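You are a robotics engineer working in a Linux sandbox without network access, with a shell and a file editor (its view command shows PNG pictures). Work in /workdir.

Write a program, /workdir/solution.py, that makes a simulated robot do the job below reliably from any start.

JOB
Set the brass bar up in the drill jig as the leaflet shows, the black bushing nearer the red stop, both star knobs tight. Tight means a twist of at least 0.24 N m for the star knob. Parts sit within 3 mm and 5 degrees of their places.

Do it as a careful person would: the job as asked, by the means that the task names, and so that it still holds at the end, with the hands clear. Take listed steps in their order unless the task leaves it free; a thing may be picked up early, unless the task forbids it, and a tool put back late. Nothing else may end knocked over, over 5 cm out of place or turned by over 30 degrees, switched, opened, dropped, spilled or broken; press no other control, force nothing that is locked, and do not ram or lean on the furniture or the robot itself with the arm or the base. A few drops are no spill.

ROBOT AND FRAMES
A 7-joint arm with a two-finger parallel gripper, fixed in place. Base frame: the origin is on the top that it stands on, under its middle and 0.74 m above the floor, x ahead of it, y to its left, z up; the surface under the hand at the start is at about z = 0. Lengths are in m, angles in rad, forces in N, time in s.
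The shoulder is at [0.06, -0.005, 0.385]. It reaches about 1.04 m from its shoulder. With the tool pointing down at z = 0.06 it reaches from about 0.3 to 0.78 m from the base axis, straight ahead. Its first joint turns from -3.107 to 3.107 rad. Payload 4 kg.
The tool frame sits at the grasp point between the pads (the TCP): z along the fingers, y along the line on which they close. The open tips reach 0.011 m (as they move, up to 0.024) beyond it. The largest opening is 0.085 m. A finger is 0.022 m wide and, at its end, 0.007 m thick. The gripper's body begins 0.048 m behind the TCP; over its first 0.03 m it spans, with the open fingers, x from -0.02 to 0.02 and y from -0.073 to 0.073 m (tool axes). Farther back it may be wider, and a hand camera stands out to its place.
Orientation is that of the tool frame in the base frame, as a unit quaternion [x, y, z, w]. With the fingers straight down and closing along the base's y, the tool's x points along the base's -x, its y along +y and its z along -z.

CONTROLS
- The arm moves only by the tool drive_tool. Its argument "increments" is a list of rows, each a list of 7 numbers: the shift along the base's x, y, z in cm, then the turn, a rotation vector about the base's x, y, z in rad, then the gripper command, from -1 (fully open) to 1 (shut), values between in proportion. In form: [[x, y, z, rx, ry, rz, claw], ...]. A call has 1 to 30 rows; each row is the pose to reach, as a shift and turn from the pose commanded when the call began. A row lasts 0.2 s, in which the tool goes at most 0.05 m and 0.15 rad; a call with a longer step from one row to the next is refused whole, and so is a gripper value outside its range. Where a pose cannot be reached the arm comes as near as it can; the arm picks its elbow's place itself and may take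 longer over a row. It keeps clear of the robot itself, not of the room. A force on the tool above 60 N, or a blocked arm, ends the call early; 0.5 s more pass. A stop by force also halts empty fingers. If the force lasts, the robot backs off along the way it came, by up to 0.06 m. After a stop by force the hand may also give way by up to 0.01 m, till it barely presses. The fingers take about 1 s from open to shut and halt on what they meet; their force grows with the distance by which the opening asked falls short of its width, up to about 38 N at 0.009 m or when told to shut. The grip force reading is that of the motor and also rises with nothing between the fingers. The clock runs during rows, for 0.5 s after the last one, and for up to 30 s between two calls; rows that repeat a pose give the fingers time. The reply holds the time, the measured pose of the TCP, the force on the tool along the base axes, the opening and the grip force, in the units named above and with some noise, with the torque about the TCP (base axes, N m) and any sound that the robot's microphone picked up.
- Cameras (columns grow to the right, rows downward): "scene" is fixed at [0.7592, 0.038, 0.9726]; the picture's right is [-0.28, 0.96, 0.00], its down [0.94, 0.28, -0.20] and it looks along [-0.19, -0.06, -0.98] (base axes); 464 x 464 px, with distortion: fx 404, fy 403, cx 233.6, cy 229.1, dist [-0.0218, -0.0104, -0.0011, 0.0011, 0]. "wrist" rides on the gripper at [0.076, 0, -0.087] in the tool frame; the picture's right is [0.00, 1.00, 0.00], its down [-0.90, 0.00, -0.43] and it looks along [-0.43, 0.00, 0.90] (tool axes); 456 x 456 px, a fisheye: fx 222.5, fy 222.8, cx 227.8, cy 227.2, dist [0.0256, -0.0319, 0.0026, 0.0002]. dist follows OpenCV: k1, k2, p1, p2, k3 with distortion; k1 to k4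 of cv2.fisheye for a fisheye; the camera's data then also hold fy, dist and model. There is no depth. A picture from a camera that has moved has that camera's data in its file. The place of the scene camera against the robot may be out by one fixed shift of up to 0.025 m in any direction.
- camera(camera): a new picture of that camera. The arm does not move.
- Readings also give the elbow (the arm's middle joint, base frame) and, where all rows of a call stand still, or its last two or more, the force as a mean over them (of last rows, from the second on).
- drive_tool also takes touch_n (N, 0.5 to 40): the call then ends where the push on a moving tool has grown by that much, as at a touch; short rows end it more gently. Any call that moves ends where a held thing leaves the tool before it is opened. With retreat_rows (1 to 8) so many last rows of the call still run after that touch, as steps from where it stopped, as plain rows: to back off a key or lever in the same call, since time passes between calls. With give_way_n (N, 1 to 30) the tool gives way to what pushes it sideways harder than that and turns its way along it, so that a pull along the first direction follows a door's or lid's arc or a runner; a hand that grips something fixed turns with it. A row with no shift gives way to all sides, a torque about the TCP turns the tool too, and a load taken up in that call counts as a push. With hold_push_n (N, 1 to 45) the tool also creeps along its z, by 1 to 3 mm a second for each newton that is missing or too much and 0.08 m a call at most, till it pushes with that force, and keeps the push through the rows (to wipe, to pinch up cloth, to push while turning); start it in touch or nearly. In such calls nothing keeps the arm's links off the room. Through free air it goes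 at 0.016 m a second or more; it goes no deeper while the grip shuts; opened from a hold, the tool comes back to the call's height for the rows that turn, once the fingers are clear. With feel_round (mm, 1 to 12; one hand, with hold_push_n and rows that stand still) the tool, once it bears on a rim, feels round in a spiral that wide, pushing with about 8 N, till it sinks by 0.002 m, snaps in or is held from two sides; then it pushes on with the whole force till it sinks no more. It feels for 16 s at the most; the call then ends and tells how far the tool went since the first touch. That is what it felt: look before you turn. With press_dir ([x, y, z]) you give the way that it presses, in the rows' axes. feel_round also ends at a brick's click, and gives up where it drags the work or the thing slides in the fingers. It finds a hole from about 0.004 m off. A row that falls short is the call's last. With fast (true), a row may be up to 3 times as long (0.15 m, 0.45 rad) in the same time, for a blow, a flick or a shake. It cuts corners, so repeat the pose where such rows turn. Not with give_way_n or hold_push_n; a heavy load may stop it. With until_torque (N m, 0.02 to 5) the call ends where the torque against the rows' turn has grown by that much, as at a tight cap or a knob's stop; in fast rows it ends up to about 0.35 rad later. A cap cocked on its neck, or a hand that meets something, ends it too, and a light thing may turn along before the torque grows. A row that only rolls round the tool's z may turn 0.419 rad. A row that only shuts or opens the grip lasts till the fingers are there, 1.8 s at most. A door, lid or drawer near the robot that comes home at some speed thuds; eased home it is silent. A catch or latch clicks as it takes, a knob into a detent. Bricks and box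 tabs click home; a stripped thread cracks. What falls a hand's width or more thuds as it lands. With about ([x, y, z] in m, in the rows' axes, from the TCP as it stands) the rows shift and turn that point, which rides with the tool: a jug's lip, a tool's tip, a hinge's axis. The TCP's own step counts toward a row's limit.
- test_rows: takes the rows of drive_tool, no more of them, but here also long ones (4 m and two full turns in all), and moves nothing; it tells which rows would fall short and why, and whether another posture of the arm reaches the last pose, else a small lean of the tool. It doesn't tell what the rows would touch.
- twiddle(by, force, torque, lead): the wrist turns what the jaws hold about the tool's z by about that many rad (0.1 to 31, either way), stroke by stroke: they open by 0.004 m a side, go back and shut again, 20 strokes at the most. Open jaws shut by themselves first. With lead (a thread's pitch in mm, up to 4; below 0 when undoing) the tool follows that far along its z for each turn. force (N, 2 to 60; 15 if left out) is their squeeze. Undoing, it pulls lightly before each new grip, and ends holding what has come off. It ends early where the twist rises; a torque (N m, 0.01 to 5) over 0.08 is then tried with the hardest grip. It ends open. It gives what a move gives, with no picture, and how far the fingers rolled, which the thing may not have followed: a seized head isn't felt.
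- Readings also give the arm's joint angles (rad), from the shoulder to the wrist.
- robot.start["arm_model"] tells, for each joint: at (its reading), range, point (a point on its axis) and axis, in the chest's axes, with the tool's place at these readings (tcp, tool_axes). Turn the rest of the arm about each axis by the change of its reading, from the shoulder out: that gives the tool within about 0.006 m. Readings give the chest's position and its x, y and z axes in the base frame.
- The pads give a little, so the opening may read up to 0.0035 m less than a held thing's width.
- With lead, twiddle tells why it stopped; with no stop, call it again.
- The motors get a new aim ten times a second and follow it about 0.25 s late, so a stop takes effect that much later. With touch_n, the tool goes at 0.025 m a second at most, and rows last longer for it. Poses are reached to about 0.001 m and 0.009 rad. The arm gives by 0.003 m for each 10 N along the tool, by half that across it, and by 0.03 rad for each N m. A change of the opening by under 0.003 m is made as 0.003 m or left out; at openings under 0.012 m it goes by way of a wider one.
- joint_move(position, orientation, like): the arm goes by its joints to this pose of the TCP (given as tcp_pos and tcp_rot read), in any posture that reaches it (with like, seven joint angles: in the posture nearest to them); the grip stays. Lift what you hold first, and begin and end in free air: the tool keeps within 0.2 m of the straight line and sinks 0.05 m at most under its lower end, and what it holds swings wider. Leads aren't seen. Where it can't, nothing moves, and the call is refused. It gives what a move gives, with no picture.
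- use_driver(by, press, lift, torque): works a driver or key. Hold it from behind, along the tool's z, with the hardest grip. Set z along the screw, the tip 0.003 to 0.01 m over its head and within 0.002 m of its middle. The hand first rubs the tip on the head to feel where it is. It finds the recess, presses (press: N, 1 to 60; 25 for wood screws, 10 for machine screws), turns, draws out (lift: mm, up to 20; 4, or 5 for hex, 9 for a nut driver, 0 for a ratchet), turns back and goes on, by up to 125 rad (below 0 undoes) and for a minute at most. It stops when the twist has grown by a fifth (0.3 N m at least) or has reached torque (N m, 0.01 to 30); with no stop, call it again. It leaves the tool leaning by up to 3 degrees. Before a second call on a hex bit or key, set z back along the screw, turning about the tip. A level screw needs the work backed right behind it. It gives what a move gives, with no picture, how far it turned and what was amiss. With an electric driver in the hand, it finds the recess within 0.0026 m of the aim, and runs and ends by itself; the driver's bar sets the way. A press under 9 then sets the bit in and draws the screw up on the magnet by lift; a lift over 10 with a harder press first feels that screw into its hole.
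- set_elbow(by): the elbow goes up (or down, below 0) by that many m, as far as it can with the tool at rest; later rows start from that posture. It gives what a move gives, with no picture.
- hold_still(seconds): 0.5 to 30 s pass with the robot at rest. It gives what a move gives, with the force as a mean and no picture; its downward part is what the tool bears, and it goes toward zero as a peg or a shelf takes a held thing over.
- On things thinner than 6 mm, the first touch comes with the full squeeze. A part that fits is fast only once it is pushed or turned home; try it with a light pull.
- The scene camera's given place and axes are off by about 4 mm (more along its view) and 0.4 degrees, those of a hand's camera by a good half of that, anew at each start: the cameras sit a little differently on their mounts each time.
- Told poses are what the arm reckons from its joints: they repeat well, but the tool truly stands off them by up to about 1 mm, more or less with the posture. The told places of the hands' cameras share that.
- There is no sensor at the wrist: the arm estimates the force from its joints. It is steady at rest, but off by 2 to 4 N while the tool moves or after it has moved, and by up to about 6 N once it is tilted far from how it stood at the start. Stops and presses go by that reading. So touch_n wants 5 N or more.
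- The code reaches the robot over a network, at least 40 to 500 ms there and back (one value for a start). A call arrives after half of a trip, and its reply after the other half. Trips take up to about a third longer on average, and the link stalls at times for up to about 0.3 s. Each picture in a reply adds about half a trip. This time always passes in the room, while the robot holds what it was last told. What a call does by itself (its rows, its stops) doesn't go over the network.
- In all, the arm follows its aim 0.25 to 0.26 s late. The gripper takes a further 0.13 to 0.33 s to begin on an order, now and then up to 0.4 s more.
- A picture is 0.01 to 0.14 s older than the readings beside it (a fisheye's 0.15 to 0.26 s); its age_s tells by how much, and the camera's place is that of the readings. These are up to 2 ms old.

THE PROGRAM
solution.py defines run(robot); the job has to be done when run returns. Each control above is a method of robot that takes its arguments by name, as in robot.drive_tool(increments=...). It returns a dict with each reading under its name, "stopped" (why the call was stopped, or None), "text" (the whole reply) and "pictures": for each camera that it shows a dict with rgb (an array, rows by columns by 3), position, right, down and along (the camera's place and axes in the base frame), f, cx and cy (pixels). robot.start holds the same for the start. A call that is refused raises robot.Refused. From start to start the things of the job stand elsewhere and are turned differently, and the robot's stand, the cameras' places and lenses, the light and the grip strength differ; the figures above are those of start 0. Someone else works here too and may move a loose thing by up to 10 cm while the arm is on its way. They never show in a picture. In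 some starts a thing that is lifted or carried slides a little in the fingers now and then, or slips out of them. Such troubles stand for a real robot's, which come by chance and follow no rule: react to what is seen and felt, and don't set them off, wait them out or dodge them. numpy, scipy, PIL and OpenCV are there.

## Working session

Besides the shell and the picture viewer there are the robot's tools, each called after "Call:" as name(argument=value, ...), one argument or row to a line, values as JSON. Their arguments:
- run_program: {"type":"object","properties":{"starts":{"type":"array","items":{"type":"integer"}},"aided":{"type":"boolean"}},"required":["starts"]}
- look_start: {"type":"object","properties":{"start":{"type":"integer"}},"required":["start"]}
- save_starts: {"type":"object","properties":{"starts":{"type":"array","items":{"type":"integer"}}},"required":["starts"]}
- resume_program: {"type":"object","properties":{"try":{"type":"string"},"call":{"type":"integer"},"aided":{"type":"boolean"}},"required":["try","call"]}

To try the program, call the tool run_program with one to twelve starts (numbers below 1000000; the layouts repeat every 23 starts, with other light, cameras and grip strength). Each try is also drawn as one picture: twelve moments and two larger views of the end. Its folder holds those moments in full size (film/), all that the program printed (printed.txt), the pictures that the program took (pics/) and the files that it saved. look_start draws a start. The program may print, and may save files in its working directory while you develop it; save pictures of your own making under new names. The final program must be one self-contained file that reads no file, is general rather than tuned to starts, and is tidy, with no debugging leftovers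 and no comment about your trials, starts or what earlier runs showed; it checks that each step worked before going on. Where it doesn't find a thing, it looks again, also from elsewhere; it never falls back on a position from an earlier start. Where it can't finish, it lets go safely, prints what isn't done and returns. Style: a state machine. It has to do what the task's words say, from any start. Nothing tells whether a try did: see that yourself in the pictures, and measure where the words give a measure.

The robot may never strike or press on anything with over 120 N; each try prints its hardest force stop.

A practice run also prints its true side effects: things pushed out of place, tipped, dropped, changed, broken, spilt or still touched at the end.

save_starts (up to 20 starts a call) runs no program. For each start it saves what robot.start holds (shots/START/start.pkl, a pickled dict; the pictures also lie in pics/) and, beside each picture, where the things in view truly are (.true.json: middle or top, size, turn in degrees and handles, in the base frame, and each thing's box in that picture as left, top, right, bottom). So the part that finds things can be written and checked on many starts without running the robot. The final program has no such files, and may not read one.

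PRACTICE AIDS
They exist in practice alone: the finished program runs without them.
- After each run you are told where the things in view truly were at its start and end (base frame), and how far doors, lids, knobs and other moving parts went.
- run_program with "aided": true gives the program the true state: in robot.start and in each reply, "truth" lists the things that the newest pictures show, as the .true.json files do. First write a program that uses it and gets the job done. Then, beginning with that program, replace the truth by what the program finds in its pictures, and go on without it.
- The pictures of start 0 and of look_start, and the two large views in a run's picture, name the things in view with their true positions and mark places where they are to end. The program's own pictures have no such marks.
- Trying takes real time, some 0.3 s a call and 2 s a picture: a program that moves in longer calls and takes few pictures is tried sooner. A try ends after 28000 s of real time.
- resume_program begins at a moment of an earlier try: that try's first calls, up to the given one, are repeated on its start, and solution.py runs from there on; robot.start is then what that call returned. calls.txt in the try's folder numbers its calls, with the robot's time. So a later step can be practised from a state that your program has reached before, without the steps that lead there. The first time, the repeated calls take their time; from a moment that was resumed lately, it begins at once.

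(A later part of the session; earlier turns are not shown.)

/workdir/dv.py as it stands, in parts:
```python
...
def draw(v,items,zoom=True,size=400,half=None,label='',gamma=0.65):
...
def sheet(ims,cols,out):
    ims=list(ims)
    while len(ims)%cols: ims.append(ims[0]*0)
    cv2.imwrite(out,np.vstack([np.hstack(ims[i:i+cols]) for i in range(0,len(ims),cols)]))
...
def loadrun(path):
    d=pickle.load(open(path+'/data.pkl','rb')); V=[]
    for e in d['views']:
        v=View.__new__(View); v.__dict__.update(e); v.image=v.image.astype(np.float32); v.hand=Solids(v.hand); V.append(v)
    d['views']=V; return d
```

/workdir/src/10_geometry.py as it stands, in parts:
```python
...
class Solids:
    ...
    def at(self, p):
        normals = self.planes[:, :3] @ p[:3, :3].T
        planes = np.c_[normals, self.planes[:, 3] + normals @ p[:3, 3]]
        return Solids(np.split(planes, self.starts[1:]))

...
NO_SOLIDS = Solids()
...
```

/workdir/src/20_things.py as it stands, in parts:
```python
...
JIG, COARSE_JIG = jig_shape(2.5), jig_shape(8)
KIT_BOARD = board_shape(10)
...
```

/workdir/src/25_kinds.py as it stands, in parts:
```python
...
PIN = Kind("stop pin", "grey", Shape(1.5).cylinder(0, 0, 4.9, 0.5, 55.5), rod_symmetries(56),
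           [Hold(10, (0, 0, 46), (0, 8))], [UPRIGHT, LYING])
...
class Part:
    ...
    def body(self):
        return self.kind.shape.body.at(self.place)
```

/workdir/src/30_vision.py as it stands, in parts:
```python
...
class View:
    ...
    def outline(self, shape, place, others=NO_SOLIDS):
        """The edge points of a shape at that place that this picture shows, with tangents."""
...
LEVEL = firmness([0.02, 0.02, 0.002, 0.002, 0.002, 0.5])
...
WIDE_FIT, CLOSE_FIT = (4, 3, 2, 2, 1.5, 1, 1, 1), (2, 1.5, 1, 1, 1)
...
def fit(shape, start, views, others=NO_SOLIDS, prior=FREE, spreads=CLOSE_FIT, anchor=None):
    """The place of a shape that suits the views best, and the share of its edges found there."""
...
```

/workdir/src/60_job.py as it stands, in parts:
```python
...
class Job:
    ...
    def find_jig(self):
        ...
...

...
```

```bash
        return Goal(self.site.jig @ seat.place, seat.depth + HOVER_GAP,
                    0.2 if seat.kind is KNOB else 0.65, seat)

    def staging_goals(self):
        """Lists of places to set the part down for a new grip: upright first, then other ways."""
        kind = self.part.kind
        spots = list(self.site.free_spots(self.part))
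        spots = (spots[self.setbacks % 3:] or spots)[:2]
        for rest in kind.rests:
            headings = spins(1 if kind.is_round and abs(rest[2, 2]) > 0.99 else 8)
            places = [pose(spot) @ heading @ rest for spot in spots for heading in headings]
            yield [Goal(place) for place in places
                   if kind is BAR or place[:3, 2] @ unit(place[:3, 3] * (1, 1, 0)) < 0.2]

    def plan_grasp(self):
        part = self.part
        planner = GraspPlanner(self.arm.kinematics, self.site.obstacles(part))
        roll, grips = wrist_roll(self.arm.pose), GRIPS[part.kind]
        self.plan = planner.plan(part, [self.seat_goal()], [g for g in grips if g.is_firm], roll, 4)
        for goals in self.staging_goals():
            self.plan = self.plan or planner.plan(part, goals, grips, roll, 8)
        if not self.plan:
            print(f"There is no room to take the {part.kind.name}.")
            self.setbacks += 3
            return self.survey if self.setbacks <= MOST_SETBACKS else self.give_up
        self.misses = 0
        log("plan", round(self.plan.cost, 2), "direct" if self.plan.goal.seat else fmt(inverse(self.site.board) @ self.plan.goal.place), "open", round(self.plan.taking.opening, 3), "tilts", np.degrees([tool_tilt(self.plan.taking.tool), tool_tilt(self.plan.leaving.tool)]), "grip", fmt(inverse(self.plan.grip.tool)))
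        return self.pick

    def plan_leaving(self):
        """Finds a new way to leave the part, as it now sits in the hand."""
        site, plan = self.site, self.plan
        planner = GraspPlanner(self.arm.kinematics, site.obstacles())
        plan.grip = Grip(inverse(site.held), plan.grip.width, is_firm=plan.grip.is_firm)
        direct = [self.seat_goal()] if plan.goal.seat and self.misses < 3 else []
        for goals in (direct, *self.staging_goals()):
            found = [(planner.leaving(self.part.kind, plan.grip, goal, wrist_roll(self.arm.pose)), goal)
                     for goal in goals]
            found = [(leaving, goal) for leaving, goal in found if leaving]
            if found:
                plan.leaving, plan.goal = min(found, key=lambda entry: entry[0].cost)
                return self.carry
        raise Trouble(f"found no way to put the {self.part.kind.name} down")

    # ------------------------------------------------------------ taking and carrying

    def pick(self):
        arm, site, part, taking = self.arm, self.site, self.part, self.plan.taking
        arm.set_opening(taking.opening)
        if not site.travel(taking.hover, site.room(), 0, taking.joints):
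            raise Trouble(f"found no way to the {part.kind.name}")
        place, share = fit(part.kind.shape, part.place, [site.look()], site.screens(part),
                           firmness([0.003, 0.003, 0.0001, 0.001, 0.001, 0.02]))
        log("hover", difference(place, part.place) * 1000, round(share, 2))
        if share < LEAST_SHARE or part.kind.offset(place, part.place)[0] > 0.004:
            raise Trouble(f"the {part.kind.name} has moved")
        grasp = inverse(part.place) @ taking.tool
        part.place = part.kind.nearest_twin(place, part.place)
        arm.move(part.place @ grasp, touch_n=TOUCH)
        log("at grasp", difference(arm.pose, part.place @ grasp) * 1000, str(arm.stopped)[:30], arm.force)
        if np.linalg.norm((arm.pose - part.place @ grasp)[:3, 3]) > 0.003:
            arm.move(taking.hover)
            raise Trouble(f"the fingers met something on the way to the {part.kind.name}")
        held = inverse(arm.pose) @ part.place
        arm.set_opening(0)
        log("closed", arm.opening, arm.reply["grip_force"], arm.force)
        if abs(arm.opening - self.plan.grip.width) > 0.0035:
            arm.set_opening(taking.opening)
            arm.move(taking.hover)
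            raise Trouble(f"the fingers did not close on the {part.kind.name}")
        site.load, site.held = part, held
        if part.kind is KNOB and self.is_home(part.place, THREAD_LENGTH):
            self.seated_tool = shifted(arm.aim, (self.plan.goal.place - part.place)[2, 3] * EZ)
            return self.tighten
        return self.lift

    def lift(self):
        arm, taking = self.arm, self.plan.taking
        arm.move(shifted(arm.aim, 0.02 * EZ), stride=0.005, touch_n=25)
        log("lift", arm.opening, arm.force, arm.stopped)
        self.site.check_move()
        arm.move(shifted(arm.aim, 0.6 * (taking.hover - taking.tool)[:3, 3]))
        self.site.check_move()
        return self.plan_leaving if self.has_slid(self.site.look()) else self.carry

    def is_holding(self):
        return self.arm.claw > 0.9 and self.arm.opening > self.plan.grip.width - 0.005

    def has_slid(self, view):
        """Brings the held part's pose up to date, and tells whether it has slid in the fingers."""
        site, kind, tool = self.site, self.part.kind, self.arm.pose
        if not self.is_holding():
            raise Trouble(f"the {kind.name} has slipped out")
        axes, expected = tool[:3, :3], tool @ site.held
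        steady = firmness([0.0003, 0.001, 0.0002, 0.004, 0.003, 0.004], axes)
        sliding = firmness([0.003, 0.001, 0.003, 0.01, 0.1, 0.01], axes)
        place, _ = fit(kind.shape, expected, [view], prior=steady)
        _, share = fit(kind.shape, place, [view], prior=sliding)
        pads = tool @ pose((0, 0, fingertip(self.arm.opening) - 0.006))
        starts = [pads @ pose(rotation=turn(pitch * EY)) @ inverse(pads) @ place
                  for pitch in np.linspace(-0.6, 0.6, 17)]
        starts = search(kind.shape, starts, grid(0.014, 0.001)[:, (0, 2, 1)] @ axes.T, [view])[:4]
        slid, slid_share = max((fit(kind.shape, start, [view], prior=sliding) for start, _ in starts),
                               key=lambda result: result[1])
        distance, angle = kind.offset(slid, expected)
        has_slid = (distance > 0.0025 or angle > 0.07) and slid_share > 0.97 * share
        log("held", (difference(inverse(tool) @ place, site.held) * 1000), round(share, 2), "free", difference(inverse(tool) @ slid, site.held) * 1000, round(slid_share, 2), self.arm.opening, off(Part(kind, place)), "SLID" if has_slid else "")
        site.held = inverse(tool) @ kind.nearest_twin(slid if has_slid else place, expected)
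        return has_slid

    def carry(self):
        site, leaving = self.site, self.plan.leaving
        room = site.room()
        if not any(site.travel(shifted(leaving.hover, rise * EZ), room, 0, leaving.joints)
                   for rise in (0.022, 0.01, 0)):
            self.misses += 1
            raise Trouble(f"found no way to carry the {self.part.kind.name}")
        return self.align if self.plan.goal.seat else self.set_down

    def set_down(self):
        arm, site, plan = self.arm, self.site, self.plan
        if self.has_slid(site.look()):
            return self.plan_leaving
        tool = self.part.kind.nearest_twin(plan.goal.place, arm.pose @ site.held) @ inverse(site.held)
        arm.move(shifted(tool, 0.008 * EZ), touch_n=TOUCH)
        arm.move(shifted(tool, -0.003 * EZ), stride=0.0015, touch_n=TOUCH)
        log("set down", difference(arm.pose, tool) * 1000, arm.force, str(arm.stopped)[:30])
        if not self.is_holding() or arm.pose[2, 3] - tool[2, 3] > 0.006:
            raise Trouble(f"the {self.part.kind.name} did not get down to the bench")
        self.let_go()
        self.setbacks += 1
        return self.inspect if self.setbacks <= MOST_SETBACKS else self.give_up

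    def let_go(self):
        arm, site = self.arm, self.site
        site.load.place = arm.pose @ site.held
        arm.set_opening(self.plan.leaving.opening)
        site.load = None
        arm.move(shifted(arm.aim, 0.045 * EZ), stride=0.008)

    # ------------------------------------------------------------ putting in

    def align(self):
        """Brings the part over its seat, with both in the same picture."""
        arm, site, seat = self.arm, self.site, self.seat
        for _ in range(5):
            view = site.look()
            if self.has_slid(view):
                self.setbacks += 0.5
                return self.plan_leaving
            if not site.refit_jig([view]):
                self.watch_jig()
                self.setbacks += 1
                return self.plan_leaving
            home = seat.kind.nearest_twin(site.jig @ seat.place, arm.pose @ site.held)
            self.seated_tool = home @ inverse(site.held)
            hover = shifted(self.seated_tool, (seat.depth + HOVER_GAP) * EZ)
            step = difference(hover, arm.pose)
            log("step", step * 1000)
            if np.linalg.norm(step[:3]) < 2 * MM and np.linalg.norm(step[3:]) < 0.02:
                return self.insert
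            arm.move(hover, touch_n=TOUCH)
        raise Trouble(f"the {seat.kind.name} does not come to rest over its seat")

    def insert(self):
        arm, seat = self.arm, self.seat
        left = THREAD_LENGTH if seat.kind is KNOB else 0.5 * MM
        arm.move(shifted(self.seated_tool, (seat.depth + 0.004) * EZ), touch_n=TOUCH)
        for spiral in (0, 3, 5):
            if spiral:
                arm.drive(np.zeros((3, 6)), hold_push_n=15, feel_round=spiral, press_dir=[0, 0, -1])
                log("feel", difference(arm.pose, self.seated_tool) * 1000, arm.force, str(arm.stopped)[:70])
                self.seated_tool = pose((*arm.pose[:2, 3], self.seated_tool[2, 3]), arm.pose[:3, :3])
                arm.move(shifted(arm.pose, 0.002 * EZ))
            arm.move(shifted(self.seated_tool, -0.003 * EZ), stride=0.0015, touch_n=TOUCH)
            log("down", difference(arm.pose, self.seated_tool) * 1000, arm.force, str(arm.stopped)[:20], arm.opening)
            if not self.is_holding():
                break
            if arm.pose[2, 3] - self.seated_tool[2, 3] < left + 1.3 * MM:
                return self.tighten if seat.kind is KNOB else self.release
        self.misses += 1
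        raise Trouble(f"the {seat.kind.name} does not go into its seat")

    def tighten(self):
        """Runs the knob down in strokes about its stud, then draws it tight with the full grip."""
        arm, site = self.arm, self.site
        width, knob = self.plan.grip.width, arm.aim @ site.held
        stud = pose(knob[:3, 3])
        grasp, drop = inverse(stud) @ arm.aim, max(0, arm.pose[2, 3] - self.seated_tool[2, 3])

        def tool(angle, turned):
            sunk = min(drop, turned * THREAD_PITCH / (2 * np.pi))
            return stud @ flat_pose(0, 0, -sunk, -angle) @ grasp

        room = Room(arm.kinematics, site.obstacles(), width + 0.012)
        first, last = (room.free_turn(lambda angle: tool(sense * angle, np.inf), arm.joints) * sense
                       for sense in (-1, 1))
        last -= 0.25
        log("window", first, last, drop)
        angle = turned = 0.0
        site.load = None
        self.part.place = knob
        while turned < 55:
            stroke = np.clip(last - angle, 0, 2 * SIXTH)
            arm.set_opening(width - 0.004)
            done = arm.sweep(lambda by: tool(angle + by, turned + by), stroke, 0.14, until_torque=0.25)
            angle, turned = angle + done, turned + done
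            log("stroke", round(angle, 2), round(turned, 2), arm.opening, arm.force, arm.reply["ft_torque"], str(arm.stopped)[:60])
            resisted = arm.stopped
            arm.set_opening(width + 0.012)
            if resisted:
                arm.claw = 1.0
                done = arm.sweep(lambda by: tool(angle + by, turned + by), 0.4, 0.025, pause=8, until_torque=TIGHT)
                angle, turned = angle + done, turned + done
                log("draw", round(angle, 2), round(turned, 2), arm.opening, arm.force, arm.reply["ft_torque"], str(arm.stopped)[:60])
                if arm.stopped:
                    site.load = self.part
                    return self.release
                arm.set_opening(width + 0.012)
            back = SIXTH * min(2, int((angle - first) / SIXTH))
            if not back:
                break
            arm.sweep(lambda by: tool(angle - by, turned), back, 0.14)
            angle -= back
        arm.move(shifted(arm.aim, 0.045 * EZ), stride=0.008)
        raise Trouble("the star knob does not come tight")

    def release(self):
        site, part = self.site, self.part
        self.let_go()
        view = site.look()
        site.refit_jig([view])
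        part.place, share = fit(part.kind.shape, part.place, [view], site.screens(part),
                                firmness([0.002, 0.002, 0.0005, 0.02, 0.02, 0.1]), WIDE_FIT)
        log("seated", round(share, 2), off(part))
        if share < LEAST_SHARE or not self.is_home(part.place):
            raise Trouble(f"the {part.kind.name} is not seen in its seat")
        if part.kind is not KNOB:
            part.place = site.jig @ self.seat.place
        part.seat = self.seat
        return self.choose

    # ------------------------------------------------------------ setbacks and endings

    def recover(self):
        arm, site = self.arm, self.site
        if site.mat is None or site.unknown:
            site.jig, site.furniture, site.unknown = None, NO_SOLIDS, 0.28
            return self.find_jig
        if site.load and not self.is_holding():
            site.parts.remove(site.load)
            self.plan_search(apply(arm.pose @ site.held, site.load.kind.middle))
            site.load = None
        if site.room().gap(arm.pose) < 0.02 or arm.stopped:
            arm.move(shifted(arm.aim, 0.03 * EZ), stride=0.008, touch_n=25)
        return self.plan_leaving if site.load else self.choose

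    def give_up(self):
        """Lowers what is in the hand till it bears, lets go, and draws the hand away."""
        arm, site = self.arm, self.site
        if site.load:
            arm.move(shifted(arm.aim, -(arm.pose @ site.held)[2, 3] * EZ - 0.02 * EZ), touch_n=TOUCH)
            self.let_go()
        arm.move(shifted(arm.aim, 0.06 * EZ), touch_n=25)

    def finish(self):
        """Draws the hand away and takes a last look at every part."""
        site = self.site
        self.arm.set_opening(FULL_OPENING)
        views = self.watch_jig()
        for part in site.seated():
            self.seat = part.seat
            place, share = fit(part.kind.shape, part.place, views, site.screens(part),
                               firmness([0.002, 0.002, 0.001, 0.02, 0.02, 0.05]))
            log("final", part.seat.name, round(share, 2))
            if not self.is_home(place):
                print(f"The {part.seat.name} seems to have shifted.")
        self.arm.move(shifted(self.arm.aim, 0.05 * EZ))


def run(robot):
    Job(robot).run()
EOF
python - <<'EOF'
p='/workdir/src/40_arm.py'; s=open(p).read()
s=s.replace('''    def rest(self):
''','''    def sweep(self, path, angle, stride, pause=0, **options):
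        """Follows a path of poses that turn about an axis, given as a function of the angle.
        The pause is a number of rows for the fingers to close first. Tells how far it got."""
        start = self.aim
        angles = [0] * pause + [*np.linspace(0, angle, int(angle / stride) + 2)[1:], angle]
        self.drive([difference(path(by), start) for by in angles], **options)
        return np.linalg.norm(difference(self.aim, path(0))[3:])

    def rest(self):
''')
s=s.replace('''    def is_free(self, a, b, margin):
''','''    def free_turn(self, path, joints):
        """How far the hand can follow a path of poses, given as a function of an angle."""
        angle = 0.0
        while angle < 2.6 and (joints := self.posture(path(angle + 0.1), 0, joints)) is not None:
            angle += 0.1
        return angle

    def is_free(self, a, b, margin):
''')
open(p,'w').write(s)
p='/workdir/src/35_finding.py'; s=open(p).read()
s=s.replace('''def find_jig(views):
    """The jig's frame and the share of its own and the board's edges found there."""''','''def find_jig(views, on_board=True):
    """The jig's frame and the share of its edges found there; at first, of the board's too."""''')
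s=s.replace('''                _, board_share = fit(KIT_BOARD, place, views, JIG.body.at(place), LEVEL, (2, 2))
                found.append((place, min(share, board_share)))
''','''                if on_board:
                    share = min(share, fit(KIT_BOARD, place, views, JIG.body.at(place), LEVEL, (2, 2))[1])
                found.append((place, share))
''')
open(p,'w').write(s)
p='/workdir/src/60_job.py'; s=open(p).read()
s=s.replace("find_jig(views, site.bodies(site.seated()))","find_jig(views, on_board=False)")
open(p,'w').write(s)
EOF
cat > dev_run.py <<'EOF'


import pickle, time, traceback
np.set_printoptions(precision=1, suppress=True, linewidth=200, legacy='1.25')
def fmt(p): return '%s %s'%(np.round(p[:3,3]*1000,1),np.round(np.degrees(turn_vector(p[:3,:3])),1))
REC=dict(views=[],calls=[],lines=[]); CLOCK=[0]; TRUTH=[[]]; STATE=['']
def log(*a):
    if a[0]=='--': STATE[0]=a[1]; return
    REC['lines'].append('%d|%.0f %s: '%(len(REC['calls']),CLOCK[0],STATE[0])+' '.join(str(x) for x in a))
def off(p):
    T=[t for t in TRUTH[0] if t['name']==p.kind.name and 'centre' in t]
    if not T: return '?'
    t=min(T,key=lambda t:np.linalg.norm(t['centre']-p.middle)); return 'T%s/%s'%(np.round((p.middle-t['centre'])*1000,1),t['tilt'])
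class Proxy:
    def __init__(s,r): s.r=r; s.start=r.start; s.Refused=r.Refused; s.all={}; s.note(r.start)
    def note(s,r):
        CLOCK[0]=r.get('time',CLOCK[0])
        if r.get('truth'):
            s.last=r['truth']; names={t['name'] for t in r['truth']}
            keep=[t for t in TRUTH[0] if 'centre' in t and (t['name'] not in names or (t['name'] in('vee block','star knob') and sum(u['name']==t['name'] for u in r['truth'])<2 and all(np.linalg.norm(np.subtract(u['centre'],t['centre']))>0.02 for u in r['truth'] if u['name']==t['name'])))]
            TRUTH[0]=r['truth']+keep
    def __getattr__(s,n):
        def f(**k):
            r=getattr(s.r,n)(**k); s.note(r); REC['calls'].append((n,k,{a:b for a,b in r.items() if a not in('pictures','truth')})); return r
        return f
_look=Site.look
def look(self):
    v=_look(self); v.state=STATE[0]; v.call=len(REC['calls']); v.tool=self.arm.pose; v.opening=self.arm.opening; v.truth=getattr(self.robot,'last',None)
    v.jig=self.jig; v.board=self.board; v.held=self.held if self.load else None; v.load=self.load and self.load.kind.name; v.mat=self.mat; v.furniture=self.furniture.solids
    v.parts=[(p.kind.name,p.place,p.seat and SEATS.index(p.seat)) if p.seat else (p.kind.name,p.place,None) for p in self.parts]
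    REC['views'].append(v); return v
Site.look=look
def run(robot):
    t=time.process_time()
    try: job=Job(Proxy(robot)); job.run(); log('END', [s.name for s in job.empty_seats()], 'cpu', round(time.process_time()-t))
    except Exception: log(traceback.format_exc())
    for v in REC['views']:
        v.__dict__.pop('edge_maps',None); v.__dict__.pop('hues',None); v.image=np.clip(v.image+0.5,0,255).astype(np.uint8); v.hand=v.hand.solids
    REC['views']=[v.__dict__ for v in REC['views']]; REC['start']={k:v for k,v in robot.start.items() if k!='pictures'}
    pickle.dump(REC,open('data.pkl','wb')); open('log.txt','w').write('\n'.join(REC['lines'])+'\n'); print(REC['lines'][-1][-300:])
EOF
cat > mk.sh <<'EOF'
cd /workdir && cat src/[0-9]*.py ${1:-dev_run.py} > solution.py && python -c "import solution" && wc -l solution.py
EOF
sh mk.sh; df -h /workdir | tail -1; du -sh runs
```

```text
1950 solution.py
/dev/vda        252G  2.2G   80G   3% /
707M	runs
```

Call:
run_program(
  starts=[0,3,7],
  aided=true,
)

```text
start 0: the program ran to its end; ended at 543 s after 226 calls; force stops 0; side effects: dj pin is still touched; picture: runs/014_start0/film.png
truly, at the start (base frame, m): vee block middle [0.323, -0.179, 0.02], turned 122.0 degrees; vee block middle [0.296, -0.045, 0.021], turned -23.0 degrees; stop pin middle [0.661, 0.294, 0.034], turned 45.0 degrees; brass bar middle [0.402, 0.206, 0.01], turned -159.0 degrees; bushing plate middle [0.575, 0.041, 0.011], turned 61.0 degrees; black drill bushing middle [0.759, 0.028, 0.011], turned 159.0 degrees; gold drill bushing middle [0.72, 0.296, 0.011], turned -47.0 degrees; star knob middle [0.637, 0.135, 0.019], turned -94.0 degrees; star knob middle [0.609, 0.201, 0.019], turned -179.0 degrees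; jig base middle [0.441, -0.044, 0.045], turned 45.0 degrees; jig kit board middle [0.502, 0.078, 0.011], turned 45.0 degrees
truly, at the end (base frame, m): vee block middle [0.409, -0.076, 0.041], turned -135.0 degrees; vee block middle [0.472, -0.013, 0.041], turned -135.0 degrees; stop pin middle [0.487, 0.003, 0.063], turned -75.0 degrees; brass bar middle [0.402, 0.206, 0.01], turned -159.0 degrees; bushing plate middle [0.575, 0.041, 0.011], turned 61.0 degrees; black drill bushing middle [0.759, 0.028, 0.011], turned 159.0 degrees; gold drill bushing middle [0.72, 0.296, 0.011], turned -47.0 degrees; star knob middle [0.637, 0.135, 0.019], turned -94.0 degrees; star knob middle [0.609, 0.201, 0.019], turned -179.0 degrees; jig base middle [0.441, -0.044, 0.045], turned 45.0 degrees; jig kit board middle [0.502, 0.078, 0.011], turned 45.0 degrees; drill jig leaflet middle [0.286, 0.293, 0.133], turned 45.0 degrees
truly, parts that move: mower bail turns from 0 (shut) to 36 (open) degrees: -0 at the start, -0 to -0 on the way, -0 at the end; mower starter handle slides from 0 (shut) to 450 (open) mm: -0 at the start, -0 to -0 on the way, -0 at the end
There is no room to take the vee block.
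irect, *self.staging_goals()):
                 ^^^^^^^^^^^^^^^^^^^^^^^^^^^^^^^
  File "solution.py", line 1636, in staging_goals
    spots = (spots[self.setbacks % 3:] or spots)[:2]
             ~~~~~^^^^^^^^^^^^^^^^^^^^
TypeError: slice indices must be integers or None or have an __index__ method

start 3: the program ran to its end; ended at 338 s after 145 calls; force stops 0; side effects: dj pin is still touched; picture: runs/014_start3/film.png
truly, at the start (base frame, m): vee block middle [0.409, 0.118, 0.021], turned 5.0 degrees; vee block middle [0.307, 0.123, 0.021], turned -111.0 degrees; stop pin middle [0.26, 0.675, 0.034], turned 90.0 degrees; brass bar middle [0.225, 0.47, 0.016], turned -51.0 degrees; bushing plate middle [0.439, 0.477, 0.01], turned 142.0 degrees; black drill bushing middle [0.323, 0.613, 0.017], turned 6.0 degrees; gold drill bushing middle [0.519, 0.624, 0.011], turned -126.0 degrees; star knob middle [0.337, 0.536, 0.019], turned 102.0 degrees; star knob middle [0.467, 0.594, 0.013], turned -27.0 degrees; jig base middle [0.343, 0.28, 0.045], turned 90.0 degrees; jig kit board middle [0.3, 0.41, 0.011], turned 90.0 degrees
truly, at the end (base frame, m): vee block middle [0.343, 0.325, 0.041], turned 90.0 degrees; vee block middle [0.343, 0.235, 0.041], turned 90.0 degrees; stop pin middle [0.343, 0.354, 0.071], turned 75.0 degrees; brass bar middle [0.225, 0.47, 0.016], turned -51.0 degrees; bushing plate middle [0.439, 0.477, 0.01], turned 142.0 degrees; black drill bushing middle [0.323, 0.613, 0.017], turned 6.0 degrees; gold drill bushing middle [0.519, 0.624, 0.011], turned -126.0 degrees; star knob middle [0.337, 0.536, 0.019], turned 102.0 degrees; star knob middle [0.467, 0.594, 0.013], turned -27.0 degrees; jig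 base middle [0.343, 0.28, 0.045], turned 90.0 degrees; jig kit board middle [0.3, 0.41, 0.011], turned 90.0 degrees; drill jig leaflet middle [0.039, 0.478, 0.133], turned 86.0 degrees
truly, parts that move: mower starter handle slides from 0 (shut) to 450 (open) mm: -0 at the start, -0 to -0 on the way, -0 at the end
irect, *self.staging_goals()):
                 ^^^^^^^^^^^^^^^^^^^^^^^^^^^^^^^
  File "solution.py", line 1636, in staging_goals
    spots = (spots[self.setbacks % 3:] or spots)[:2]
             ~~~~~^^^^^^^^^^^^^^^^^^^^
TypeError: slice indices must be integers or None or have an __index__ method

start 7: the program ran to its end; ended at 345 s after 166 calls; force stops 0; side effects: dj pin is still touched; picture: runs/014_start7/film.png
truly, at the start (base frame, m): vee block middle [0.022, -0.243, 0.015], turned -147.0 degrees; vee block middle [0.101, -0.288, 0.021], turned 121.0 degrees; stop pin middle [0.625, -0.26, 0.034], turned 0.0 degrees; brass bar middle [0.27, -0.149, 0.01], turned 7.0 degrees; bushing plate middle [0.377, -0.357, 0.011], turned 20.0 degrees; black drill bushing middle [0.483, -0.379, 0.017], turned -125.0 degrees; gold drill bushing middle [0.661, -0.488, 0.011], turned -32.0 degrees; star knob middle [0.567, -0.346, 0.019], turned -101.0 degrees; star knob middle [0.54, -0.514, 0.013], turned -36.0 degrees; jig base middle [0.23, -0.343, 0.045], turned 0.0 degrees; jig kit board middle [0.36, -0.3, 0.011], turned 0.0 degrees
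truly, at the end (base frame, m): vee block middle [0.275, -0.343, 0.041], turned -180.0 degrees; vee block middle [0.185, -0.343, 0.041], turned -180.0 degrees; stop pin middle [0.297, -0.343, 0.062], turned -165.0 degrees; brass bar middle [0.27, -0.149, 0.01], turned 7.0 degrees; bushing plate middle [0.377, -0.357, 0.011], turned 20.0 degrees; black drill bushing middle [0.483, -0.379, 0.017], turned -125.0 degrees; gold drill bushing middle [0.661, -0.488, 0.011], turned -32.0 degrees; star knob middle [0.567, -0.346, 0.019], turned -101.0 degrees; star knob middle [0.54, -0.514, 0.013], turned -36.0 degrees; jig base middle [0.23, -0.343, 0.045], turned 0.0 degrees; jig kit board middle [0.36, -0.3, 0.011], turned 0.0 degrees; drill jig leaflet middle [0.425, -0.01, 0.133], turned 1.0 degrees
truly, parts that move: mower starter handle slides from 0 (shut) to 450 (open) mm: -0 at the start, -0 to -0 on the way, -0 at the end; mower bail turns from 0 (shut) to 36 (open) degrees: -0 at the start, -0 to -0 on the way, -0 at the end
find_jig: the arm refuses a move: it found no way there; nothing moved
irect, *self.staging_goals()):
                 ^^^^^^^^^^^^^^^^^^^^^^^^^^^^^^^
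  File "solution.py", line 1636, in staging_goals
    spots = (spots[self.setbacks % 3:] or spots)[:2]
             ~~~~~^^^^^^^^^^^^^^^^^^^^
TypeError: slice indices must be integers or None or have an __index__ method
```

```bash
cd /workdir && cut -c1-330 runs/014_start0/log.txt | head -90
```

```text
12|22 find_jig: jig found 0.34
15|43 find_furniture: furniture [130.8 348.7   0.8] [ 0.  -0.  -0.1] 0.66
15|43 find_furniture: furniture [636.9  66.3   1.6] [0.  0.  0.1] 0.71
30|87 calibrate_camera: calibration [-0.1 -0.5 -1.7] [-0.3 -0.1 -0.1] [440.4 -44.8   0.1] [-0.1  0.1 45.1] 0.52
30|87 calibrate_camera: furniture [130.1 348.3   0.9] [ 0.  -0.  -0.1] 0.7
30|87 calibrate_camera: furniture [635.9  64.1   0.6] [-0.  0. -0.] 0.73
48|117 survey: found [('bushi', 0.66, 0.76, 'T[-0.3 -0.6 -0.3]/0'), ('brass', 0.7, 0.68, 'T[-0.2 -0.4 -0.2]/0'), ('vee b', 0.41, 0.28, 'T[-1.5 -0.9  0. ]/0'), ('star ', 0.39, 0.36, 'T[ 0.1  0.1 -0.8]/0'), ('star ', 0.47, 0.44, 'T[-0.3  0.4 -0.7]/0'), ('vee b', 0.45, 0.42, 'T[-0.6 -0.4 -0.5]/12'), ('black', 0.53, 0.34, 'T[-0.3 -0
48|117 choose: == vee block by the red stop
56|161 inspect: inspect vee block [-180.6  -11.1   28.6] [-112.7  138.9    5.3] 0.27 0.23 T[-3.  -1.2 -5.9]/12
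56|161 inspect: found []
56|161 inspect: home? 139.0 176.6 0.0
56|161 plan_grasp: plan 1.82 [-200.1 -194.9   21.4] [  0.1 127.1 127.2] open 0.042 tilts [48. 40.] grip [ 8.4 -0.   7.8] [ 39.  -39.  -83.7]
62|184 pick: hover [-0.4 -0.8 -0.   0.   0.  -2.7] 0.25
63|186 pick: at grasp [-0.   0.1  0.1  0.6  0.   0.8] None [-1.8 -0.4 -0.6]
64|188 pick: closed 0.0242 37.7 [-1.5 -0.6 -0.4]
65|190 lift: lift 0.0242 [-1.2 -0.1 -2.2] None
68|192 lift: held [-0.1 -0.3 -0.  -0.4  0.4  0.4] 0.38 free [  3.3  -0.3  -3.8  -2.3 263.9   1.9] 0.52 0.0242 T[-3.3 -2.2 -6. ]/12 SLID
72|208 set_down: held [ 0.1 -0.5  0.1 -0.5 -0.   0.6] 0.51 free [ 0.1 -0.4  1.5  0.2 37.9 -0.4] 0.53 0.0242 T[0.4 0.2 0.4]/91 
74|213 set_down: set down [ 0.2  0.4  0.9  2.9 -0.3 -3.8] [-2.1  0.7  9.4] None
86|233 inspect: inspect vee block [-216.3 -180.    20.9] [69.7 69.4 69.3] 0.46 0.42 T[-1.1 -0.5 -0.7]/90
86|233 inspect: found [('vee b', 0.46, 0.42, 'T[-0.7 -0.3 -0.1]/90')]
86|233 inspect: home? 239.3 120.0 0.0
104|273 survey: found [('bushi', 0.62, 0.69, 'T[-0.4 -0.9 -0.3]/0'), ('brass', 0.53, 0.54, 'T[-0.3 -0.3 -0.2]/0'), ('vee b', 0.4, 0.3, 'T[-1.  -0.9  0. ]/0'), ('star ', 0.46, 0.4, 'T[-0.5  0.4 -0.7]/0'), ('black', 0.57, 0.34, 'T[-0.8 -0.1  0.3]/0'), ('star ', 0.45, 0.4, 'T[ 0.1 -0.  -0.8]/0'), ('vee b', 0.47, 0.5, 'T[-0.5 -0.6 -
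112|317 inspect: inspect vee block [-216.1 -180.4   21.4] [69.1 69.5 69.6] 0.48 0.44 T[-0.7 -0.6 -0.1]/90
112|317 inspect: found []
112|317 inspect: home? 239.4 119.7 0.0
112|317 plan_grasp: plan 2.13 [-120.  -200.    -0.4] [ 0.  -0.1 -0.1] open 0.042 tilts [50. 40.] grip [-7.1  0.  28.8] [-104.1  104.1  -37.9]
118|340 pick: hover [ 0.2  0.7  0.   0.   0.  -3.2] 0.44
119|343 pick: at grasp [-0.1 -0.4 -0.2 -1.  -1.1 -1.9] None [ 0.  -0.1  3.1]
120|345 pick: closed 0.0242 38.0 [ 0.1 -0.2  3.1]
121|347 lift: lift 0.0242 [ 0.4  0.  -0.2] None
124|349 lift: held [ 0.2 -0.4  0.1 -0.2 -1.1  0. ] 0.55 free [ -0.4  -0.4  -0.1  -1.  -32.2   0.7] 0.55 0.0242 T[-0.9 -0.4  0.2]/90 
128|361 set_down: held [-0.5  1.3 -0.2  0.5  1.6  0.2] 0.66 free [ -0.6   1.4  -1.5   1.8 -24.1  -0.4] 0.67 0.0242 T[-0.6  0.1 -0.8]/0 
130|367 set_down: set down [ 0.5 -0.4 -0.7 -5.   0.1  3.7] [-1.3  0.   5.5] None
141|385 inspect: inspect vee block [-119.6 -200.7   -0.4] [ 0.  -0.1  0.1] 0.46 0.41 T[-0.7 -0.1 -0.1]/0
141|385 inspect: found []
141|385 inspect: home? 215.8 0.1 0.0
141|385 plan_grasp: plan 0.22 direct open 0.062 tilts [0.  0.1] grip [ 0.   0.  31.9] [  0. 180.   0.]
146|399 pick: hover [ 0.1  0.2 -0.   0.  -0.   3. ] 0.39
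147|402 pick: at grasp [ 0.1 -0.1 -0.1 -3.4  2.9 -0.6] None [-1.2 -0.5 -0.4]
148|404 pick: closed 0.0441 37.0 [-1.  -0.6 -0.3]
149|406 lift: lift 0.0441 [-0.2  0.3 -2.9] None
152|409 lift: held [ 0.1  0.5  0.   0.4  0.  -0.1] 0.51 free [0.1 0.5 0.2 1.1 3.1 0.3] 0.52 0.0441 T[-0.2 -0.4 -0.4]/0 
156|422 align: held [-0.7 -0.7 -0.2 -0.1  0.9  0.1] 0.5 free [ -1.3  -0.8  -0.2   0.9 -11.8   0.8] 0.5 0.0441 T[ 0.1 -0.3  0.1]/0 
156|422 align: jig [ 0.  -0.1  0.   0.   0.  -0.9] 0.38
156|422 align: step [  0.6   0.6 -22.1   3.   -1.2  -4.1]
159|425 align: held [ 0.  -0.2  0.   0.1 -1.3  0.1] 0.5 free [ -0.3  -0.3   0.2   0.8 -11.5   1.3] 0.5 0.0441 T[ 0.1 -0.1  0.4]/0 
159|425 align: jig [-0.2  0.1  0.   0.   0.  -0.1] 0.4
159|425 align: step [ 0.3 -0.5 -0.3  3.8 -2.2 -4.1]
161|430 insert: down [ 0.3  0.1  0.2 -3.8  2.2  4.1] [-0.3 -0.1 -2.1] stopped in row 11: t 0.0441
165|435 release: jig [-0.   0.1  0.   0.   0.   0.8] 0.43
165|435 release: seated 0.56 T[-0.2 -0.8  0.2]/0
165|435 release: home? 0.5 0.6 0.0
165|435 choose: == vee block by the pin
175|453 inspect: inspect vee block [-102.7  102.4    6. ] [ -0.1  -0.1 112.3] 0.33 0.27 T[-0.6 -0.3  0. ]/0
175|453 inspect: found []
175|453 inspect: home? 180.6 67.7 0.0
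175|453 plan_grasp: plan 0.19 direct open 0.062 tilts [10.   9.9] grip [-3.3  0.  31.6] [  0. 170.   0.]
179|465 pick: hover [-0.1  0.1 -0.  -0.  -0.  -4.6] 0.41
180|468 pick: at grasp [-0.  -0.1 -0.2 -1.  -2.8  0.7] None [ 0.6 -1.   0.2]
181|470 pick: closed 0.0441 36.4 [ 0.6 -1.   0.2]
182|471 lift: lift 0.0441 [ 0.3 -0.5 -4.2] None
185|474 lift: held [-0.2 -0.4  0.   0.6 -0.3  0. ] 0.51 free [-0.6 -0.5  0.6  3.1 -3.9  0.9] 0.51 0.0441 T[ 0.3 -0.5 -0. ]/0 
189|485 align: held [-0.5  0.  -0.1 -0.4  1.1  0.2] 0.36 free [ -1.8   0.    0.6  -2.8 -11.5   1.2] 0.36 0.0441 T[-0.4 -0.1  0.6]/0 
189|485 align: jig [-0.3 -0.   0.   0.  -0.   0.1] 0.48
189|485 align: step [  0.    0.3 -22.6  -4.2  -0.3   1.2]
192|488 align: held [-0.   0.2  0.1  0.8 -0.7 -0.3] 0.39 free [ -0.7   0.2   0.8   3.2 -12.3  -0.2] 0.39 0.0441 T[-0.4 -0.1 -0.2]/0 
192|488 align: jig [ 0.5 -0.4  0.   0.  -0.  -0.9] 0.54
192|488 align: step [ 0.6 -0.   0.2 -4.2 -1.4 -0.1]
194|493 insert: down [0.4 0.3 0.4 4.2 1.4 0.1] [ 0.  -0.2 -1.3] stopped in row 11: t 0.0441
198|498 release: jig [-0.4  0.4  0.   0.  -0.   0.1] 0.51
198|498 release: seated 0.52 T[0.1 0.4 0.3]/0
198|498 release: home? 0.4 1.3 0.0
198|498 choose: == stop pin
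207|511 inspect: standing pin 0.4 0.16 T[-0.5 -0.6 -0.5]/0
207|511 inspect: found []
207|511 inspect: home? 338.8 0.0 0.0
207|511 plan_grasp: plan 0.23 direct open 0.028 tilts [0.1 0.1] grip [ 0.   0.  65.7] [  0. 180.   0.]
213|521 pick: hover [-0.   0.1  0.  -0.  -0.   0. ] 0.24
214|524 pick: at grasp [-0.  -0.1 -0.3  1.1 -3.3  1.1] None [-1.5  0.   0.4]
215|526 pick: closed 0.0101 38.1 [-1.5 -0.1  0.5]
216|527 lift: lift 0.0101 [-0.9 -0.7 -1.4] None
219|530 lift: held [-0.1  0.  -0.  -0.6 -0.3 -0. ] 0.41 free [  -3.2    0.1    5.2   -4.3 -137.7   -0.3] 0.31 0.0101 T[-0.8 -0.8 -1. ]/1 
223|539 align: held [ 0.   0.7  0.  -0.1 -0.2 -0. ] 0.33 free [   0.5    1.    -2.    -2.  -175.7   -0.2] 0.26 0.0101 T[-0.5  0.2 -0.3]/1 
223|539 align: jig [-0.3 -0.   0.  -0.1  0.1  1.2] 0.6
223|539 align: step [  0.2   0.4 -22.6  -1.6  -3.1   0. ]
226|542 align: held [-0.   0.1  0.  -0.1 -0.4 -0. ] 0.33 free [  4.8  -0.    3.5   2.  161.8  -0.2] 0.37 0.0101 T[-0.7 -0.1 -0.6]/1 SLID
226|542 plan_leaving: Traceback (most recent call last):
  File "solution.py", line 1945, in run
    try: job=Job(Proxy(robot)); job.run(); log('END', [s.name for s in job.empty_seats()], 'cpu', round(time.process_time()-t))
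```

```bash
cd /workdir && for s in 3 7; do grep -E "held|TROUBLE|inspect: insp|seated|down|standing|jig found|furniture|calibration|hover" runs/014_start$s/log.txt | cut -c1-200; echo; done
cat > v1.py <<'EOF'
from dv import *
ims=[]
for S in (0,3,7):
    d=loadrun(f'runs/014_start{S}')
    for v in d['views']:
        if v.load=='stop pin':
            ims.append(draw(v,[(PIN.shape,v.tool@v.held,NO_SOLIDS)],size=330,half=50,label=f'{S} {v.call}'))
sheet(ims[:12],4,'o.png')
EOF
python v1.py
```

```text
12|24 find_jig: jig found 0.31
15|44 find_furniture: furniture [197.1 306.8  -0.4] [ 0.  -0.  -4.2] 0.71
15|44 find_furniture: furniture [636.1  69.5   0.6] [-0.  -0.   0.3] 0.61
33|96 calibrate_camera: calibration [-0.3 -0.2  1.5] [-0.1  0.1 -0.1] [342.9 279.7  -0.1] [-0.  0. 90.] 0.49
33|96 calibrate_camera: furniture [198.3 305.    0.8] [-0.  -0.  -4.5] 0.8
33|96 calibrate_camera: furniture [636.6  66.1   0.5] [-0.  -0.   0.2] 0.62
60|174 inspect: inspect vee block [-157.    36.3    6. ] [  0.   -0.  -21.1] 0.34 0.3 T[-0.5 -0.3 -0.2]/0
64|184 pick: hover [ 0.1 -0.1 -0.   0.  -0.  -0.4] 0.42
70|194 lift: held [-0.1  0.4 -0.  -0.2 -0.4 -0.4] 0.5 free [ -0.5   0.5   0.   -1.1 -28.4  -3.2] 0.51 0.044 T[-0.2 -0.1  0.4]/0 
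75|210 align: held [ 0.2 -0.5  0.1  0.3 -1.  -0.1] 0.46 free [  0.1  -0.6  -0.    2.6 -15.7   0.1] 0.46 0.044 T[-0.2 -0.6  0.1]/0 
78|214 align: held [-0.1  0.2 -0.1  0.6 -0.9 -0.3] 0.47 free [ -0.2   0.2  -0.5   1.6 -23.2   1.9] 0.47 0.044 T[-0.1 -0.6 -0.2]/0 
80|220 insert: down [-0.1 -0.2  0.2 -0.7  1.3 -1.2] [-0.2  1.5  3.9] stopped in row 11: t 0.044
84|225 release: seated 0.5 T[-0.2 -0.6  0. ]/0
92|237 inspect: inspect vee block [-162.2  -66.     6. ] [  0.   -0.  -85.1] 0.36 0.32 T[-0.3 -0.6 -0.1]/0
97|252 pick: hover [-0.4  0.2 -0.  -0.   0.  -2.5] 0.36
103|263 lift: held [-0.   0.1  0.  -0.2  0.1  0.6] 0.38 free [-0.   0.1  0.2  0.1  8.7  2.4] 0.38 0.044 T[-0.7 -0.5  0.3]/0 
108|272 align: held [ 0.4 -0.4  0.1  0.   0.2 -0.3] 0.4 free [ 0.9 -0.4 -0.   1.2 26.6 -0.9] 0.4 0.044 T[-0.  -1.  -0.1]/0 
111|277 align: held [ 0.1 -0.  -0.   0.4 -0.1 -0.4] 0.38 free [ 0.4 -0.  -0.2  1.5 31.  -1.3] 0.39 0.044 T[ 0.2 -0.7  0. ]/0 
113|282 insert: down [0.3 0.2 0.4 0.2 1.1 2.2] [ 0.3  1.1 -1.3] stopped in row 11: t 0.044
117|288 release: seated 0.37 T[ 0.2 -0.   0.2]/0
126|304 inspect: standing pin 0.28 0.12 T[ 0.3 -0.3 -0.2]/0
132|316 pick: hover [ 0.2 -1.   0.   0.   0.  -0. ] 0.26
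138|325 lift: held [0.  0.  0.  0.1 0.3 0. ] 0.31 free [-3.9  0.1  9.9 -2.7 63.   0.1] 0.35 0.01 T[ 0.6 -1.4 -0.1]/0 SLID
142|333 align: held [-0.1 -0.2 -0.  -1.3  0.6  0.1] 0.28 free [ -26.2    0.2   -4.6   -3.9 -383.6   -0.5] 0.18 0.01 T[ 0.  -7.7 -9.9]/4 
145|337 align: held [-0.  -0.  -0.  -0.4  0.4  0. ] 0.21 free [ -24.2    0.6  -13.5   -4.7 -316.    -0.5] 0.27 0.01 T[-0.2 -8.1 -9.2]/4 SLID

12|22 find_jig: jig found 0.25
13|35 find_jig: TROUBLE the arm refuses a move: it found no way there; nothing moved
25|50 find_jig: jig found 0.38
28|61 find_furniture: furniture [195.2 331.6  -0.5] [-0.  -0.   0.9] 0.68
28|61 find_furniture: furniture [635.   62.5  -0.7] [-0.  -0.  -0.2] 0.75
46|106 calibrate_camera: calibration [ 2.1 -1.3 -4.1] [-0.   0.  -0.2] [ 229.7 -343.3    0.1] [-0.1  0.   0.2] 0.39
46|106 calibrate_camera: furniture [195.2 331.5   0.7] [0.  0.  0.9] 0.67
46|106 calibrate_camera: furniture [636.3  62.9   0.3] [-0.   0.  -0.1] 0.69
73|179 inspect: inspect vee block [-129.4   55.2    6. ] [  0.   -0.1 120.9] 0.35 0.3 T[-0.9 -0.6 -0. ]/0
78|195 pick: hover [0.1 0.6 0.  0.  0.  1. ] 0.26
84|204 lift: held [ 0.   0.5  0.1 -0.1 -0.1 -0.1] 0.25 free [-0.2  0.5  0.9 -1.  33.4 -0.5] 0.28 0.044 T[-1.1  0.3 -0.1]/0 
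89|212 align: held [-0.2 -0.  -0.1 -0.4 -0.3  0.1] 0.52 free [-0.4  0.  -0.  -2.1 -8.7 -0.7] 0.52 0.044 T[-0.4 -0.9  0.5]/1 
92|216 align: held [-0.   0.2  0.   0.1 -0.8 -0.7] 0.54 free [-0.2  0.2  0.  -0.4 -8.8 -2.5] 0.54 0.044 T[-0.5 -0.6  0.3]/0 
94|221 insert: down [-0.  -0.3  0.4  1.2 -0.   0.6] [0.5 1.  1.6] stopped in row 11: t 0.044
98|226 release: seated 0.5 T[-1.2 -0.5  0.1]/0
105|238 inspect: inspect vee block [-196.9  104.6   30.2] [-121.8  122.2  -10.4] 0.17 0.04 T[39.9 54.5  0.5]/0
112|253 inspect: inspect vee block [-235.4   49.4   -0.6] [-0.4 -0.7 14.3] 0.37 0.34 T[-1.1 -0.8 -0.7]/0
116|265 pick: hover [-0.3  0.5  0.  -0.   0.  -0.6] 0.46
122|274 lift: held [-0.   0.5 -0.1  0.7 -0.2 -0.7] 0.38 free [ -0.1   0.5  -0.3   3.1 -11.4  -3.8] 0.38 0.044 T[-1.1  0.  -0.8]/0 
127|284 align: held [-0.  -0.1 -0.1  0.3 -0.6 -0.5] 0.38 free [ -0.3  -0.1  -0.5   3.7 -26.9  -2.6] 0.38 0.044 T[-0.9 -0.6 -0.3]/1 
130|287 align: held [ 0.1  0.5 -0.   0.3 -0.9 -0.3] 0.41 free [  0.4   0.7  -1.    1.4 -23.6  -1.5] 0.41 0.044 T[-1.2 -0.9 -0.3]/1 
132|292 insert: down [ 0.1 -0.1 -0.4 -4.7 -2.5  0. ] [-1.1  1.1  3.8] None 0.044
136|297 release: seated 0.45 T[-0.9 -0.9 -0.5]/0
145|311 inspect: standing pin 0.35 0.15 T[-0.8 -0.4 -0.1]/0
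151|321 pick: hover [ 0.4  0.2 -0.  -0.   0.  -0. ] 0.24
157|330 lift: held [-0.2 -0.2 -0.  -0.9  0.4 -0. ] 0.37 free [  -7.3   -0.1   12.1   -1.7 -129.1   -0.1] 0.32 0.0099 T[-0.6 -0.7 -0.5]/0 
161|341 align: held [ 0.2  0.8  0.1  0.  -1.2  0. ] 0.35 free [-0.9  0.9  1.6 -2.9 -2.2 -0. ] 0.34 0.0099 T[-1.1  0.3  0.1]/0 
164|344 align: held [-0.1  0.1 -0.   0.4  0.3  0. ] 0.34 free [ 6.   0.5 -4.1  1.2 56.1 -0.1] 0.41 0.0099 T[-0.9  0.2 -0.1]/0 SLID
```

View /workdir/o.png

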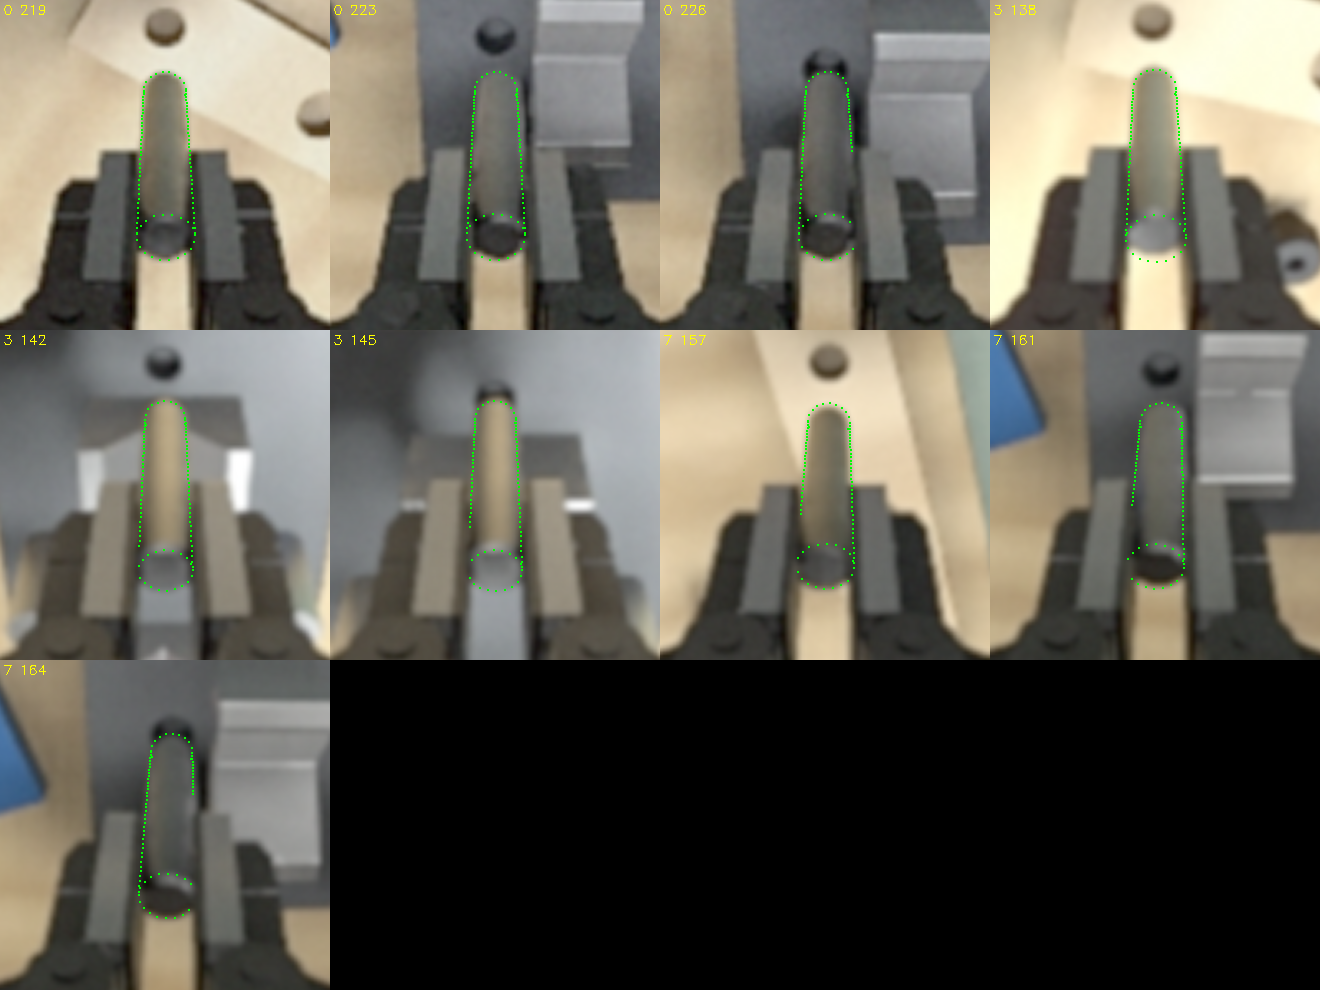

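```bash
cd /workdir && sed -n 10,18p runs/014_start7/calls.txt | cut -c1-250; cat > v2.py <<'EOF'
from dv import *
for S in (0,3,7):
    d=loadrun(f'runs/014_start{S}'); V=[v for v in d['views'] if v.state=='find_jig'][:4]
    for v in V: v.pose=v.told
    J=d['views'][-1].board
    p,s=fit(JIG,J,V,prior=LEVEL,spreads=WIDE_FIT); print(S,round(s,2),round(fit(KIT_BOARD,p,V,JIG.body.at(p),LEVEL,(2,2))[1],2),[ (len(v.outline(JIG,p)[0]),round(fit(JIG,p,[v],prior=LEVEL)[1],2)) for v in V], [round(x,2) for x in [find_jig(V)[1]]])
    if S==7:
        print([ (n,k) for n,k,r in d['calls'][10:14]]); print(d['calls'][12][2]['joint angles'])
        sheet([draw(v,[(JIG,p,NO_SOLIDS),(KIT_BOARD,p,JIG.body.at(p))],zoom=False,size=456) for v in V],2,'o.png')
EOF
python v2.py
```

```text
10 20.4 s joint_move
11 21.6 s hold_still
12 21.7 s camera
13 34.7 s joint_move
14 36.0 s hold_still
15 36.1 s camera
16 37.3 s drive_tool
17 38.7 s joint_move
18 39.9 s hold_still
0 0.34 0.55 [(715, np.float64(0.46)), (563, np.float64(0.52)), (587, np.float64(0.35)), (267, np.float64(0.56))] [np.float64(0.34)]
3 0.31 0.46 [(585, np.float64(0.36)), (589, np.float64(0.28)), (590, np.float64(0.45)), (0, 0.0)] [np.float64(0.31)]
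7 0.24 0.38 [(645, np.float64(0.15)), (593, np.float64(0.38)), (214, np.float64(0.59)), (0, 0.0)] [np.float64(0.25)]
[('hold_still', {'seconds': 0.5}), ('camera', {'camera': 'wrist'}), ('joint_move', {'position': [0.2031420877140629, 0.3706078189082121, 0.3599364714652613], 'like': [1.1813767080290853, 0.16483994633689414, -0.03928486075018933, 1.8459926678896386, 0.03322052940211094, 0.9875532997123201, -0.1667112725049315], 'orientation': [0.8581922913288828, 0.5081695442784498, 0.062367487459526805, -0.037148376539231]}), ('hold_still', {'seconds': 0.5})]
[1.15, 0.166, -0.075, 1.847, 0.044, 0.984, -0.176]
```

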